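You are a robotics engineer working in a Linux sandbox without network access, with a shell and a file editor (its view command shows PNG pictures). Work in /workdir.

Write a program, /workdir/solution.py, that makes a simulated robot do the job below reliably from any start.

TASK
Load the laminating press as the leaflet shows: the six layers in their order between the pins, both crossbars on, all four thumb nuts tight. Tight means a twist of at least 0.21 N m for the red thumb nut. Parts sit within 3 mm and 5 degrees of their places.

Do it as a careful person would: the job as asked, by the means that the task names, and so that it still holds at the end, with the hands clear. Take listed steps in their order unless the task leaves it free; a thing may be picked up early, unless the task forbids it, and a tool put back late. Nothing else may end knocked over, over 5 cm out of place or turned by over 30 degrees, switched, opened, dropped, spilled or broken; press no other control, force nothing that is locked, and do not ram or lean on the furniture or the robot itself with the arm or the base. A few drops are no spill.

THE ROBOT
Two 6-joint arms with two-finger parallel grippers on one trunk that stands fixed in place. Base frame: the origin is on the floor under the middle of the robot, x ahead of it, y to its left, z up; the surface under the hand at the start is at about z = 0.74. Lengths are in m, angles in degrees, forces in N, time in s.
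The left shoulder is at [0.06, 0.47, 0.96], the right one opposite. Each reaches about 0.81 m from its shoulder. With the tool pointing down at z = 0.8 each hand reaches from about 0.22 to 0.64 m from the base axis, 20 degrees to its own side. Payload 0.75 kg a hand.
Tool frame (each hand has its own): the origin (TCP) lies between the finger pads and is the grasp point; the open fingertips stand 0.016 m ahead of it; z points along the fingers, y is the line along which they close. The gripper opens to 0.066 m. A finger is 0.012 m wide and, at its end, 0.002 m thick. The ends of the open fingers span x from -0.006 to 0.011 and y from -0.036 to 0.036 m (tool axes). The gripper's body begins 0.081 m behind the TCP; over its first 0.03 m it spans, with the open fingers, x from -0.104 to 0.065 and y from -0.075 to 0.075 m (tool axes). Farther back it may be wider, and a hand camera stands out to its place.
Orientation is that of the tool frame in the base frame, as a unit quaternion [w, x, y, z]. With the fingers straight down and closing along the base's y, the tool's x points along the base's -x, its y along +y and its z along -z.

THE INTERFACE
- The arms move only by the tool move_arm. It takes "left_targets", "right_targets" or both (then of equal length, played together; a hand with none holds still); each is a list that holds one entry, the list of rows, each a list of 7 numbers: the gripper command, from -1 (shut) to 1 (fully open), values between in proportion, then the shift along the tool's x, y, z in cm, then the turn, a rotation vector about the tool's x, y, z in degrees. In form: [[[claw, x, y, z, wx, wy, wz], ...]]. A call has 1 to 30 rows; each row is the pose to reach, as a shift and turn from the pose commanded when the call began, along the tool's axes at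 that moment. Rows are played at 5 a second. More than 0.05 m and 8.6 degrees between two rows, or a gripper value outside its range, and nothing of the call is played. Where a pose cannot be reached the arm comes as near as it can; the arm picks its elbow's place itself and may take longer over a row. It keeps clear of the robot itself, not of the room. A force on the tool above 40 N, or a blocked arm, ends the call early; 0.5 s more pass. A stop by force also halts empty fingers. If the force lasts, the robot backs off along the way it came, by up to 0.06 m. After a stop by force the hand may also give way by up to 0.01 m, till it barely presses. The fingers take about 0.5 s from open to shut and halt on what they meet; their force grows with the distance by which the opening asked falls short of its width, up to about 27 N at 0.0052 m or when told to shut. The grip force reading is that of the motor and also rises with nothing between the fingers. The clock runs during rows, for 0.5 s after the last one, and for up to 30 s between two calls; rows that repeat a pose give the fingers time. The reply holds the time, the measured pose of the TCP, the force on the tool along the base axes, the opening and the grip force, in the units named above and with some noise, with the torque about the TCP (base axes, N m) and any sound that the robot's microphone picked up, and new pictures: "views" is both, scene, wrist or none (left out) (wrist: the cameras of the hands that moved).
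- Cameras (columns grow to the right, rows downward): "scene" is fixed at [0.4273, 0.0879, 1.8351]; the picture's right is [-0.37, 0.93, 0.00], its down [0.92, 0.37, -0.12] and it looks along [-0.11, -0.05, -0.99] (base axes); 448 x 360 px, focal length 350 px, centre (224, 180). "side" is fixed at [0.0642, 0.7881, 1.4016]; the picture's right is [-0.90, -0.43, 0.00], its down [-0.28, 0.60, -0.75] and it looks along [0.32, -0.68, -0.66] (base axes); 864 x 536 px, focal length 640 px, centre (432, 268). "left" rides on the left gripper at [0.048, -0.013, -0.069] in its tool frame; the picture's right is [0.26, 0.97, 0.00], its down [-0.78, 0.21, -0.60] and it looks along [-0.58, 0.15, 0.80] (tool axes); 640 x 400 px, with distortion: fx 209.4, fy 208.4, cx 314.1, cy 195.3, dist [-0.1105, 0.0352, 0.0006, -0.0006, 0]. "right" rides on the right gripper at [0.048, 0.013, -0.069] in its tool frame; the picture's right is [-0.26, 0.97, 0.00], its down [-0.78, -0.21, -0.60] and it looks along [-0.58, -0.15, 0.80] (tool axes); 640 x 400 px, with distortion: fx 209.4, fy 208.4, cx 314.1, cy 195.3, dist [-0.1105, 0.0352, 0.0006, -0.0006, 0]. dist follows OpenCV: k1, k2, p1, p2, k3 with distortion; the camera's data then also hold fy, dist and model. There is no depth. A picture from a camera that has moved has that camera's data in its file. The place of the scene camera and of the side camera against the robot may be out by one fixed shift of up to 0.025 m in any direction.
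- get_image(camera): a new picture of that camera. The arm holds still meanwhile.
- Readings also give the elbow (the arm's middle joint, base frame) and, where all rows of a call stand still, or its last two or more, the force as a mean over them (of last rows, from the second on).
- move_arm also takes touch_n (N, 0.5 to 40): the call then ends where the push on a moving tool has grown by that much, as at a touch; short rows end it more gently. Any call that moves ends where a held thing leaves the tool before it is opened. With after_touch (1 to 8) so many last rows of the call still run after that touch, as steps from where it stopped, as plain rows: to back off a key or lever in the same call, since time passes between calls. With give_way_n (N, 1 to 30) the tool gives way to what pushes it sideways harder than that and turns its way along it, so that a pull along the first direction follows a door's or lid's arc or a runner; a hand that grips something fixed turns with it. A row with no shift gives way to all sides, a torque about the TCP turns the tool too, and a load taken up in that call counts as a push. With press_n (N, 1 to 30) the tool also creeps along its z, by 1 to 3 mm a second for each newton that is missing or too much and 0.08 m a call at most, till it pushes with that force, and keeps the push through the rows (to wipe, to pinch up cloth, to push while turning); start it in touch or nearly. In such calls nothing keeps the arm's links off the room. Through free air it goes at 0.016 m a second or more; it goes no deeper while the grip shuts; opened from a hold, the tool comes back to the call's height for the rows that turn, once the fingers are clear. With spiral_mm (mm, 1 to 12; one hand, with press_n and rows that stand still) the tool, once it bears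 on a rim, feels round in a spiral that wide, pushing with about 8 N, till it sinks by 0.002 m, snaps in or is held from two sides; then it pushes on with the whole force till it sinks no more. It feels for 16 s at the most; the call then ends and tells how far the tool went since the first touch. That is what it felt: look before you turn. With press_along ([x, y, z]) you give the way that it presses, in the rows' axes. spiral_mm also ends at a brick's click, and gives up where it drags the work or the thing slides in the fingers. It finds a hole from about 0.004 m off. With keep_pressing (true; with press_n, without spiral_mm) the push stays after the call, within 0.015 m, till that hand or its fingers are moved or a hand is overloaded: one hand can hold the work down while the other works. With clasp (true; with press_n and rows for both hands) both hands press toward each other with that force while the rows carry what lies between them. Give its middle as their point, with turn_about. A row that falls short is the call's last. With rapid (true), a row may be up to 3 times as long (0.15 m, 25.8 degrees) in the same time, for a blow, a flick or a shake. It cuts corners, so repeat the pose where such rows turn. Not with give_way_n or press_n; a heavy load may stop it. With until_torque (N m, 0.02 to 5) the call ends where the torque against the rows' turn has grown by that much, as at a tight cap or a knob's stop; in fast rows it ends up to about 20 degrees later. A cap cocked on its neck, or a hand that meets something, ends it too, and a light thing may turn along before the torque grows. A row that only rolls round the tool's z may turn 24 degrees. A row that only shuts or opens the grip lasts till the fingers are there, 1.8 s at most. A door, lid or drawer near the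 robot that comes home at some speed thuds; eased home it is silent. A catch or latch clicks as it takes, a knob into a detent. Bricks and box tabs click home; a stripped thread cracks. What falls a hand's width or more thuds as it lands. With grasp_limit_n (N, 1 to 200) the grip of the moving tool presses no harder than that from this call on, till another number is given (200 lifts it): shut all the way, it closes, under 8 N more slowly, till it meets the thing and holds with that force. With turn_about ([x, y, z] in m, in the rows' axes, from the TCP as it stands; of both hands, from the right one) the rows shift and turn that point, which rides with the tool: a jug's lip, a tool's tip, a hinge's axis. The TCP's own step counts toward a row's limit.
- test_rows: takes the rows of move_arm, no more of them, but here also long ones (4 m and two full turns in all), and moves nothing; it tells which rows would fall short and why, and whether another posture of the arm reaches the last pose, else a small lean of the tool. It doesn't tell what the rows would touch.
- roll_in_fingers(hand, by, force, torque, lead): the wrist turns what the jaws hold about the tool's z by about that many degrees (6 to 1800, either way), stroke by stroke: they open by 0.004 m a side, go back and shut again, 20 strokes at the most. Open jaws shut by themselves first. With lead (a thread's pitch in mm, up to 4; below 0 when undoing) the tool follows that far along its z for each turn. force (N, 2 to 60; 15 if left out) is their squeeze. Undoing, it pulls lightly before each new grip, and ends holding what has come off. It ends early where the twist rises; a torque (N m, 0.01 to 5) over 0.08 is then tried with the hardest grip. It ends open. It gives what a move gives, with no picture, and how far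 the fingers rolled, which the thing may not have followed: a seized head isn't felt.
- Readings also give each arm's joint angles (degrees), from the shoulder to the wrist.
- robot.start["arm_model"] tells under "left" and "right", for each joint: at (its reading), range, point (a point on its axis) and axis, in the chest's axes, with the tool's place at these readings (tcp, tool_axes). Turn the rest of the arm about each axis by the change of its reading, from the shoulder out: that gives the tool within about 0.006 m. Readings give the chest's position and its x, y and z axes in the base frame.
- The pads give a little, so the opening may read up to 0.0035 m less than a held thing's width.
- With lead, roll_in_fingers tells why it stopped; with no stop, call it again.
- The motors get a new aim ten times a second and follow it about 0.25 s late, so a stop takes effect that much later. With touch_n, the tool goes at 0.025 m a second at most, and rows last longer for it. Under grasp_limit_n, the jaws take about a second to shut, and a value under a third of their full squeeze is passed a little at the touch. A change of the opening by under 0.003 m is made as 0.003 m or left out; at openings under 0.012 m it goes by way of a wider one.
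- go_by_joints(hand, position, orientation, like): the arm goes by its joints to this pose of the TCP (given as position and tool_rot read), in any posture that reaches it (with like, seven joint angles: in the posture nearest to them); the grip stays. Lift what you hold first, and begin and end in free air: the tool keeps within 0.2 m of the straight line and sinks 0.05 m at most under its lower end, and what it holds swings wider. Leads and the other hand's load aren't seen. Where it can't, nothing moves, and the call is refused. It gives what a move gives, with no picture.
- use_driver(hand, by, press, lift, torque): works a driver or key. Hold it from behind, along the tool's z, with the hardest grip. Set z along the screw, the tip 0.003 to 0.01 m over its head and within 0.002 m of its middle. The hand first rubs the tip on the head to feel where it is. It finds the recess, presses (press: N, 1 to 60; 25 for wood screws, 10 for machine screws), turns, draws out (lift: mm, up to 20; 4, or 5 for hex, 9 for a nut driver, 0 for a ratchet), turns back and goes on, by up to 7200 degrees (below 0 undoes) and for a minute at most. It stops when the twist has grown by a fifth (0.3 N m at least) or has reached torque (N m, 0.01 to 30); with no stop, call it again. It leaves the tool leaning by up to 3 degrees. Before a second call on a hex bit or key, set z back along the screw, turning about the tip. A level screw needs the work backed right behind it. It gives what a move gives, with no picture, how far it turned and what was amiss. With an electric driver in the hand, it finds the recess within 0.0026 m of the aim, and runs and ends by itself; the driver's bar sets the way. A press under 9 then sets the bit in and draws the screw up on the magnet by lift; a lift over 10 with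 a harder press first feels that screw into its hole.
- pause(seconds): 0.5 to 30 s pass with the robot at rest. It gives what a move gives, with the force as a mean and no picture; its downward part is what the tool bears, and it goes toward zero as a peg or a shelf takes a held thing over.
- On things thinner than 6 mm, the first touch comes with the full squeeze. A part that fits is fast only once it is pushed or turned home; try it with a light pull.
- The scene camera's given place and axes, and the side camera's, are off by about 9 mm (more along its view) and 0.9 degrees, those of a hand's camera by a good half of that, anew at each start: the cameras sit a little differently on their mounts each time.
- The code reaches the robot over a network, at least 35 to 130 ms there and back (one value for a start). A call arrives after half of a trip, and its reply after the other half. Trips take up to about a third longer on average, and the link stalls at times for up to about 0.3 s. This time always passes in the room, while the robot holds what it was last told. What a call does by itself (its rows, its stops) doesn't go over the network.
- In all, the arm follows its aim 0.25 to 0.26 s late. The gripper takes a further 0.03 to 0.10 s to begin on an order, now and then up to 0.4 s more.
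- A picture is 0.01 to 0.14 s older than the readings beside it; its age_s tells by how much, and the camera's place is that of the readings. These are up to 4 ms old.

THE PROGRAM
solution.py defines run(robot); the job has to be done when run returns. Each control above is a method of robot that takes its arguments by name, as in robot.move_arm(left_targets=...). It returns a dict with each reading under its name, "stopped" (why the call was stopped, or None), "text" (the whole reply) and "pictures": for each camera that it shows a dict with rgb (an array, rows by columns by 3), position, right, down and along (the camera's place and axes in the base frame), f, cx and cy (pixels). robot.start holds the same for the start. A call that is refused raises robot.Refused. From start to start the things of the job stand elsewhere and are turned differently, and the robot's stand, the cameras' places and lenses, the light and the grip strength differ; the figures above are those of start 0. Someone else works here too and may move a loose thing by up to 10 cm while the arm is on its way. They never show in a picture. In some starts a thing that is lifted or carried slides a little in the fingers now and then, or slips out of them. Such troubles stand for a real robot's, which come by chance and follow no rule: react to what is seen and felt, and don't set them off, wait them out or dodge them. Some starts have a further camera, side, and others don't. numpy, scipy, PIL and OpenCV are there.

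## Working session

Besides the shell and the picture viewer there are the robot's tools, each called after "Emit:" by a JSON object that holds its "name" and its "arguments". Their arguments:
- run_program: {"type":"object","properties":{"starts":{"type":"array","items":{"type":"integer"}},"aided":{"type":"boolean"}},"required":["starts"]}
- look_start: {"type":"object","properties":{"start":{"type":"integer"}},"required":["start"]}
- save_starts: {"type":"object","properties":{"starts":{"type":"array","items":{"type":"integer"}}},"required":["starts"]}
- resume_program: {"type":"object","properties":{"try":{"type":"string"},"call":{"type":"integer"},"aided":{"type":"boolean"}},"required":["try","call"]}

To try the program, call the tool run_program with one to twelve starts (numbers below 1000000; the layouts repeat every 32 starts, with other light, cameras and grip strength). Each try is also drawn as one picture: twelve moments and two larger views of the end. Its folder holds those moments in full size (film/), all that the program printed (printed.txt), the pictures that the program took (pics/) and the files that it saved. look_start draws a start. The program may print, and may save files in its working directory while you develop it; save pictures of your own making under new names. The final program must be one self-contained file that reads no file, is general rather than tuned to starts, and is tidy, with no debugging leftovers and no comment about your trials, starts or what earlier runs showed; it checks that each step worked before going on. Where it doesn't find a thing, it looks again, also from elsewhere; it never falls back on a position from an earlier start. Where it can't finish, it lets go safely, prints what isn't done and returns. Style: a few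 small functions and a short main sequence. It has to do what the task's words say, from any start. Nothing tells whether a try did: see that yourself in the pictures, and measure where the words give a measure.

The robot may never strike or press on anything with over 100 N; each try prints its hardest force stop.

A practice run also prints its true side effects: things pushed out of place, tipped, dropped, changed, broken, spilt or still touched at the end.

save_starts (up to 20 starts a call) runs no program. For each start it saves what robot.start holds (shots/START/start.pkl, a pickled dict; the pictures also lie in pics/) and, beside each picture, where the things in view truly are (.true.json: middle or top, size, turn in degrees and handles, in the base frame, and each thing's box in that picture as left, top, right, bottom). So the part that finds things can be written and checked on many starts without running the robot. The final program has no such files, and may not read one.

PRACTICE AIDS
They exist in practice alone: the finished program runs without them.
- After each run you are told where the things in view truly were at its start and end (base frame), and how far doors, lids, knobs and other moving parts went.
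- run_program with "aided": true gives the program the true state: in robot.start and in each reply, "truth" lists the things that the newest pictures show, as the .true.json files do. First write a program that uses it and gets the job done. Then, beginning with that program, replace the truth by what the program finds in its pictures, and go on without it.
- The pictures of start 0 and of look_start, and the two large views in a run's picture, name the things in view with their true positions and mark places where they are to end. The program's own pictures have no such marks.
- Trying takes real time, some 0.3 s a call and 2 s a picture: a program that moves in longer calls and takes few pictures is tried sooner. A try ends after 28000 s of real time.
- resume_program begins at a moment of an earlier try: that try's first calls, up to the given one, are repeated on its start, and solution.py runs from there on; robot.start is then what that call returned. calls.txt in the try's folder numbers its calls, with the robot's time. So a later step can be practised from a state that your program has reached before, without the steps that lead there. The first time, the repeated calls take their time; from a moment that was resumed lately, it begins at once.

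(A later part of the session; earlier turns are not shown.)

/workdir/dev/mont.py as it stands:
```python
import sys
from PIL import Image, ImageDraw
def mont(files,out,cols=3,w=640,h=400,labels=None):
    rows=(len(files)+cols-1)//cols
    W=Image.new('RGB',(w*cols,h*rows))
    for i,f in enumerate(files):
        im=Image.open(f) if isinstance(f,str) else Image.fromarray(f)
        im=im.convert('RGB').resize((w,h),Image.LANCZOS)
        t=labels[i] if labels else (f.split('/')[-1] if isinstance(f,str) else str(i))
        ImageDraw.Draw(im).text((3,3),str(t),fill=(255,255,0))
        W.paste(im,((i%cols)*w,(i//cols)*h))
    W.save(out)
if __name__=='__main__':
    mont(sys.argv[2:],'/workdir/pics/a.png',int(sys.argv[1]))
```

```bash
cd /workdir && cat src/p6_handling.py
```

```text
# ---------------------------------------------------------------- finding loose parts

def look_down_on(bench, arm, pose, swivel=0):
    """Takes a picture from above, with the thing's length across it unless the hand is to swivel."""
    bench.make_way(arm)
    x, y = toward = (pose[:3, 3] - arm.base[:3, 3] - arm.shoulder)[:2]
    lean = np.degrees(np.arcsin(np.clip((norm(toward) - 0.52) / 0.42, 0, 0.7))) / norm(toward)
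    swing = np.degrees(np.arctan2(y, x))
    yaw = swing + wrap(yaw_of(pose) + 90 - swing, 180) + swivel
    arm.claw = 1.0
    arm.move(shift(*pose[:2, 3], TABLE + 0.02) @ turn(y * lean, -x * lean) @ turn(z=yaw) @ DOWN @ shift(z=-0.2))
    return arm.look()


def measure(view, part, others):
    """Finds a loose part near where it was seen last, level unless it is clearly not. Tells how well it fits."""
    guess, score = view.search(part, part.pose[:2, 3], (0.025, 0.025), part.pose[2, 3], 0.002, part.covers)
    if score < 0.03:
        return 0.0
    toward_eye = (view.pose - guess)[:3, 3] / (view.pose - guess)[2, 3]
    guesses = [shift(*toward_eye * z) @ guess for z in (-0.014, -0.007, 0.007, 0.014)]
    pose, share = view.fit(part, guess, (0.01, 0.01, 0.008, 0.15, 1, 5), others, guesses, (5, 3, 2, 2))
    tilts = [each @ turn(x=roll) for each in (guess, guesses[0], guesses[-1]) for roll in (-14, 0, 14)]
    tilted = view.fit(part, guess, (0.01, 0.01, 0.008, 6, 6, 5), others, tilts)
    note('  measure', part.name, guess, score, pose, share, *tilted, truth(part.name, pose))  #DBG
    if tilted[1] > share + 0.15:
        pose, share = tilted
    if share > 0.5:
        part.pose = pose
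    return share


def lookalikes(view, part, others):
    """The poses, at any height and tilt, at which the part's outline and colour fit the picture best."""
    middle, fits = shift(z=-part.size[2] / 2), []
    if part.round:
        tilts = [turn(z=yaw) @ turn(x=roll) for yaw in range(0, 360, 30) for roll in (35, 90)] + [turn(), turn(x=180)]
    else:
        tilts = [turn(y=pitch) @ turn(x=roll) for pitch in (-18, 0, 18) for roll in range(-60, 91, 30)]
    for z in TABLE + part.size[2] + np.arange(0, 0.11, 0.025):
        guess, _ = view.search(part, part.pose[:2, 3], (0.05, 0.05), z, 0.002, (), others)
        fits += [view.fit(part, guess @ middle @ tilt @ inv(middle), (0.02, 0.02, 0.02, 15, 15, 8),
                          reaches=(12, 8, 6, 4, 3, 2, 2)) for tilt in tilts]
    return [pose for pose, _ in sorted(fits, key=lambda fit: -fit[1] - view.shows(part, fit[0], others))[:8]]


def find_fallen(bench, arm, part):
    """Finds a part that may lie anyhow, by looking from three sides. Tells how well it fits."""
    views = [look_down_on(bench, arm, part.pose, swivel) for swivel in (-70, 70, 0)]
    others, best = [other for other in bench.parts if other is not part and other.pose is not None], (0.0, part.pose)
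    for view in views:
        for pose in lookalikes(view, part, others):
            merit = 0
            for each in views:
                pose, share = each.fit(part, pose, (0.003, 0.003, 0.003, 3, 3, 2), reaches=(4, 3, 2, 2))
                merit += share * each.shows(part, pose, others) ** 0.5 / len(views)
            best = max(best, (merit, pose), key=lambda fit: fit[0])
    note('FALLEN', part.name, part.pose, *best, best[1][2, :3], truth(part.name, best[1]))  #DBG
    FALLEN.append(dict(view=len(VIEWS) - 3, name=part.name, start=part.pose, index=bench.parts.index(part), call=len(LOG))); save(bench)  #DBG
    merit, pose = best
    if merit > 0.4:
        part.pose = pose if part.round or pose[2, 2] > 0 else pose @ shift(z=-part.size[2]) @ turn(x=180)
    return merit, views[-1]


def look_around(bench, part):
    """Searches the table with the hands' cameras for a part that the scene camera does not show."""
    others = [other for other in bench.parts if other.pose is not None]
    for arm, bearing in itertools.product(bench.arms, (55, 30, 5)):
        spot = shift(*arm.shoulder) @ turn(z=arm.sign * bearing) @ shift(0.48) @ turn(z=90)
        view = look_down_on(bench, arm, spot)
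        pose, score = view.search(part, spot[:2, 3], (0.2, 0.2), REST_TOP + part.size[2], 0.003, part.covers, others)
        note('  around', pose, score)  #DBG
        if score > 0.15:
            part.pose, part.fell = pose, True
            return
    raise Trouble(f"no {part.name} is in sight")


def covers(view, upper, lower):
    """Whether one part lies on the other, by the colour where they cross."""
    points = apply(lower.pose, lower.face)
    crossing = points[beside(upper, points, -0.001)]
    if len(crossing) < 3:
        return False
    materials = view.materials(crossing)
    return materials[upper.colour].mean() > materials[lower.colour].mean()


def inspect(bench, arm, part):
    """Measures a part and its neighbours from above. Gives the neighbour that lies on it, if any."""
    share, view = find_fallen(bench, arm, part) if part.fell else (0, look_down_on(bench, arm, part.pose))
    near = [other for other in bench.loose() if other is not part and part.distance(other) < 0.04]
    for other in near:
        measure(view, other, [])
    if not part.fell:
        share = measure(view, part, [other for other in near if not other.thin])
    upper = next((other for other in near if covers(view, other, part)), None)
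    if upper is None and share < 0.5:
        part.pose, part.fell = None if part.fell else part.pose, True
        raise Trouble(f"the {part.name} is not where it was")
    part.home = part.pose
    points = floor_grid(part.pose[:2, 3], (0.12, 0.12), REST_TOP - 0.002, CELL)
    rails = view.sees(points - (0, 0, 0.012), [part, bench.bed, *near], 0.004) & view.sees(points, [part], 0.004)
    bench.rails.surface = points[rails & (view.materials(points)["tan"] > 0.6)]
    return upper


def watch(arm):
    """Measures how the load sits in the fingers. Gives the picture."""
    part, view, expected = arm.load, arm.look(), arm.pose @ inv(arm.grasp)
    spread = (0.003, 0.001, 0.003, 2, 5, 0.01 if part.round else 1)
    part.pose, share = view.fit(part, expected, spread, reaches=(5, 3, 2, 2))
    if share < 0.75:
        pivot = arm.grasp @ shift(0.003, 0, FINGER_END)
        guesses = [expected @ pivot @ shift(x, 0, z) @ turn(y=pitch) @ inv(pivot)
                  for x, z, pitch in itertools.product((-0.005, 0.005), (-0.003, 0.003), (-20, -10, -4, 4, 10, 20))]
        part.pose, share = view.fit(part, expected, np.multiply(spread, 3), guesses=guesses)
    note('  watch', gap(expected, part.pose) * MM, share, arm.opening)  #DBG
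    if share < 0.5 or not holds(arm, part.size[1]):
        raise Trouble(f"the {part.name} has slipped")
    if part.thin:  # it goes between the pins however it is rolled, so the hand need not make up for that
        _, y, z = part.pose[:3, :3].T @ arm.pose[:3, 1]
        part.pose = part.pose @ turn(x=np.degrees(np.arctan(z / y)))
    arm.grasp = inv(part.pose) @ arm.pose
    return view


# ---------------------------------------------------------------- handling

TRIES = 8


def holds(arm, width):
    return arm.claw == -1 and -0.006 < arm.opening - width < 0.004


def raised(tool):
    return shift(z=max(0.0, CARRY_HEIGHT - tool[2, 3])) @ tool


def drawn_back(tool, distance):
    """The pose shifted upward along the faces of the fingers."""
    up = tool[2, :3] * (1, 0, 1)
    return tool @ shift(*up / norm(up) * distance)


def rise(arm):
    """Goes up, slowly at first."""
    clear = drawn_back(arm.pose, 0.02)
    arm.move(clear, 0.04)
    if clear[2, 3] < CARRY_HEIGHT - 0.005:
        arm.move(raised(clear), 0.1)


def pull_stud(arm, grip, way):
    arm.grip(0.046)
    arm.move(raised(grip))
    arm.move(grip, 0.05)
    arm.grip(0)
    goal = aim = shift(*way) @ grip
    for _ in range(3):
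        arm.move(aim, 0.02)
        aim = shift(*np.clip((goal - arm.pose)[:2, 3], -0.008, 0.008)) @ aim
    arm.relax()
    arm.grip(0.046)
    rise(arm)


def drag_bed(bench, cost_of, staying=()):
    """Slides the bed by a stud so as to lower the cost of its pose, or clears the way for that. Tells if it could."""
    plan = plan_drag(bench, cost_of, staying)
    if plan is None:
        return False
    arm, grip, way, parts = plan
    if parts:
        put_aside(bench, parts.pop(), staying)
        return True
    before = bench.bed.pose
    bench.track_bed(look_down_on(bench, arm, before))
    if norm((bench.bed.pose - before)[:2, 3]) < 0.008:
        pull_stud(arm, level(bench.bed.pose, 0) @ inv(level(before, 0)) @ grip, way)
        bench.survey()
        note('DRAGGED', arm.side, way, before, bench.bed.pose, cost_of(bench.bed.pose))  #DBG
    return True


def bring_within_reach(bench, arm, seat):
    """Slides the bed nearer if the seat is too far away, and so that both arms can still get at it."""
    def cost_of(pose):
        for_both = sum(max(EASY_REACH, radius(each, pose)) for each in bench.arms) / 2
        return max(EASY_REACH, radius(arm, pose @ seat)) + for_both

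    for _ in range(12):
        if radius(arm, bench.bed.pose @ seat) < UPRIGHT_REACH or not drag_bed(bench, cost_of):
            return


def close_in(arm, part, grasp):
    """Brings the open fingers to just over the part and measures it again from there."""
    arm.move(raised(drawn_back(part.pose @ grasp.approach, 0.025)))
    for _ in range(3):
        expected = part.pose
        arm.move(drawn_back(expected @ grasp.approach, 0.025), 0.03 if part.fell else 0.08)
        tilt = 0.05 if tilt_of(expected) < 2 else 1.5
        pose, share = arm.look().fit(part, expected, (0.004, 0.004, 0.003, tilt, tilt, 0.01 if part.round else 2))
        note('  near', gap(expected, pose) * MM, share, truth(part.name, pose))  #DBG
        if share < 0.55:
            raise Trouble(f"the {part.name} is not where it was")
        part.pose = pose
        if norm(gap(expected, pose)[:3]) < 0.004:
            return


def pick_up(bench, arm, part, grasp):
    bench.make_way(arm)
    arm.grip(grasp.opening)
    close_in(arm, part, grasp)
    arm.move(part.pose @ grasp.approach, 0.01)
    if part.pose[2, 3] > TABLE + 0.008:
        arm.settle(part.pose @ grasp.approach, 0.0015)
    note('  at', gap(part.pose @ grasp.approach, arm.pose) * MM)  #DBG
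    arm.grip(0, 12 if part.thin else 200)
    part.handled = True
    if not holds(arm, span(part, grasp.held)):
        part.fell = True
        raise Trouble(f"the fingers missed the {part.name}")
    arm.load, arm.grasp = part, grasp.held @ shift(*gap(part.pose @ grasp.approach, arm.pose)[:3] * (1, 0, 1))
    rise(arm)


def release(arm):
    arm.grip(arm.opening + 0.009)
    arm.load = None
    rise(arm)


def set_down(bench, arm, place):
    """Puts the held part down at that place or, if the hand has no room there, back where it lay."""
    part = arm.load
    place = plan_goal(arm, part, arm.grasp, place, height_map(bench.all_but(part)) - 0.005)
    if place is None:
        place = part.home
    arm.move(raised(place @ arm.grasp))
    arm.move(shift(z=0.016) @ place @ arm.grasp, 0.1)
    arm.move(shift(z=0.002 if part.thin else -0.002) @ place @ arm.grasp, 0.01)
    part.pose, part.fell = place, tilt_of(place) > 10
    release(arm)


def enter_guides(bench, arm, seat):
    """Lines the held part up over its pins or studs and lowers it a little. Tells whether it went on."""
    part, bed = arm.load, bench.bed

    def tool(height):
        return bed.pose @ shift(z=part.guides + height + part.size[2] - seat[2, 3]) @ seat @ arm.grasp

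    for _ in range(3):
        aimed = tool(0.007)
        arm.move(aimed, 0.04)
        bench.track_bed(watch(arm), part)
        if norm(gap(aimed, tool(0.007)) * (1, 1, 1, 0.001, 0.001, 0.002)) < 0.003:
            break
    arm.settle(tool(0.004), 0.001)
    arm.move(tool(-0.008), 0.01)
    note('  entered', gap(tool(-0.008), arm.pose) * MM)  #DBG
    arm.wiggle()
    note('  wiggled', gap(tool(-0.008), arm.pose) * MM)  #DBG
    watch(arm)
    highest = apply(inv(bed.pose) @ part.pose, part.face * (1, 0, 1))[:, 2].max()
    note('  depth', 1000 * (part.guides + part.size[2] - highest))  #DBG
    return highest < part.guides + part.size[2] - 0.003


def carry_over(bench, arm, seat):
    """Brings the held part over its seat. Gives that one of the seat's like poses which suits the grip."""
    part, bed = arm.load, bench.bed
    watch(arm)
    for _ in range(4):
        goal = plan_goal(arm, part, arm.grasp, bed.pose @ seat, height_map(bench.all_but(part)) - 0.005, bed.pose)
        if goal is None:
            break
        seat, tool = inv(bed.pose) @ goal, goal @ arm.grasp
        arm.move(raised(tool))
        bench.track_bed(watch(arm), part)
        if apart(tool, bed.pose @ seat @ arm.grasp) < 0.008:
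            return seat
    raise Trouble(f"the {part.name} sits badly in the fingers")


def put_in(bench, arm, seat):
    """Carries the held part to its seat on the bed and lets it down there."""
    part, seat = arm.load, carry_over(bench, arm, seat)
    if not any(enter_guides(bench, arm, seat) for _ in range(6)):
        raise Trouble(f"the {part.name} does not go in")
    arm.move(bench.bed.pose @ shift(z=0.005 if part.thin else 0.003) @ seat @ arm.grasp, 0.02)
    note('  low', gap(bench.bed.pose @ seat @ arm.grasp, arm.pose) * MM)  #DBG
    release(arm)
    if not is_seated(bench, arm, part, seat):
        part.fell = True
        raise Trouble(f"the {part.name} does not lie in its place")


def is_seated(bench, arm, part, seat):
    """Looks whether the part lies in that seat, and if so keeps that in mind."""
    view = look_down_on(bench, arm, bench.bed.pose)
    bench.track_bed(view, part)
    expected = bench.bed.pose @ seat
    pose, share = view.fit(part, expected, (0.001, 0.001, 0.001, 0.3, 0.3, 0.5), reaches=(3, 2, 2))
    note('SEATED', part.name, gap(expected, pose) * MM, share, view.shows(part, pose), truth(part.name, pose))  #DBG
    if share > 0.5 and view.shows(part, pose) > 0.3:
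        part.seat, part.pose = seat, expected
    return part.seat is not None


def put_aside(bench, part, chain=()):
    """Moves a part to bare table, or else what lies on it or crowds it."""
    for arm in sorted(bench.arms, key=lambda arm: radius(arm, part.pose)):
        if radius(arm, part.pose) < 0.8:
            upper = inspect(bench, arm, part)
            if upper is not None and upper not in chain:
                return put_aside(bench, upper, (*chain, part))
            place = parking_place(bench, arm, part)
            grasp = plan_grasp(bench, arm, part, place, ALL_LEANS)
            note('ASIDE', part.name, arm.side, place, *(grasp or ())[:2]); save(bench)  #DBG
            if grasp is not None:
                pick_up(bench, arm, part, grasp)
                return set_down(bench, arm, place)
    make_room(bench, part, (*chain, part))


def make_room(bench, part, staying):
    """Moves away what leaves the fingers no room beside a part, or else slides the part."""
    def closeness(bed_pose):
        return -min(0.045, bench.bed.distance(part, bed_pose))

    near = [other for other in bench.all_but(*staying) if part.distance(other) < 0.04]
    nearest = min(near, key=part.distance, default=None)
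    if nearest in bench.loose():
        put_aside(bench, nearest, staying)
    elif nearest is not bench.bed or not drag_bed(bench, closeness, staying):
        slide_clear(bench, nearest_arm(bench, part.pose), part)


def slide_clear(bench, arm, part):
    tool, way = plan_slide(bench, arm, part)
    note('SLIDE', part.name, tool, way)  #DBG
    bench.make_way(arm)
    arm.grip(0)
    arm.move(raised(tool))
    arm.move(shift(z=0.016) @ tool, 0.08)
    arm.move(shift(z=-0.006) @ tool, 0.01)
    note('  pressed', gap(tool, arm.pose) * MM, arm.reply[arm.side + '_wrist_force'])  #DBG
    arm.move(shift(*way[:2], -0.006) @ tool, 0.02)
    note('  drawn', gap(shift(*way) @ tool, arm.pose) * MM, arm.reply[arm.side + '_wrist_force'])  #DBG
    rise(arm)
    part.pose, part.fell = shift(*way / 2) @ part.pose, True


def next_part(bench, name):
    """Of the loose parts of that name the one that has been begun with, else the one in easiest reach."""
    parts = [part for part in bench.parts if part.name == name and part.seat is None]
    if all(part.pose is None for part in parts):
        look_around(bench, parts[0])
    return min((part for part in parts if part.pose is not None),
               key=lambda part: radius(nearest_arm(bench, part.pose), part.pose) - part.handled - part.fell)


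def load_part(bench, name, seats):
    """Puts a loose part of that name on the nearest of the seats that are still open."""
    part = next_part(bench, name)
    taken = [other.seat for other in bench.seated() if other.name == name]
    seats = [seat for seat in seats if all(norm(gap(seat, other)[:3]) > 0.02 for other in taken)]
    for _ in range(5):
        arm = nearest_arm(bench, part.pose)
        seat = min(seats, key=lambda seat: radius(arm, bench.bed.pose @ seat))
        if not part.fell:
            bring_within_reach(bench, arm, seat)
        upper = inspect(bench, arm, part)
        for each in seats:
            if norm(gap(bench.bed.pose @ each, part.pose)[:3]) < 0.004 and is_seated(bench, arm, part, each):
                return
        grasp = None if upper else plan_grasp(bench, arm, part, bench.bed.pose @ seat, LOADING_LEANS)
        note('PLAN', part.name, arm.side, radius(arm, part.pose), radius(arm, bench.bed.pose @ seat), *(grasp or ())[:2], upper and upper.name); save(bench)  #DBG
        if grasp is not None and span(part, grasp.held) == part.size[1]:
            pick_up(bench, arm, part, grasp)
            return put_in(bench, arm, seat)
        put_aside(bench, upper or part)
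    raise Trouble(f"the {name} cannot be brought to the press")


def let_go(bench):
    """Puts down what a hand still holds and takes both hands clear."""
    for arm in bench.arms:
        part = arm.load
        if part is not None:
            part.pose, part.fell = level(arm.pose @ inv(arm.grasp), REST_TOP), True
        if part is not None and holds(arm, span(part, arm.grasp)):
            rise(arm)
            set_down(bench, arm, parking_place(bench, arm, part))
        elif arm.pose[2, 3] < CARRY_HEIGHT - 0.01:
            release(arm)
        arm.load = None


def attempt(bench, step, *arguments):
    """Runs a step. When it fails, everything is looked for anew and the step is tried again."""
    for tried in range(TRIES):
        try:
            if tried:
                let_go(bench)
                bench.survey()
            return step(bench, *arguments)
        except (Trouble, bench.robot.Refused) as trouble:
            note('TROUBLE', trouble)  #DBG
            if tried == TRIES - 1:
                raise
```

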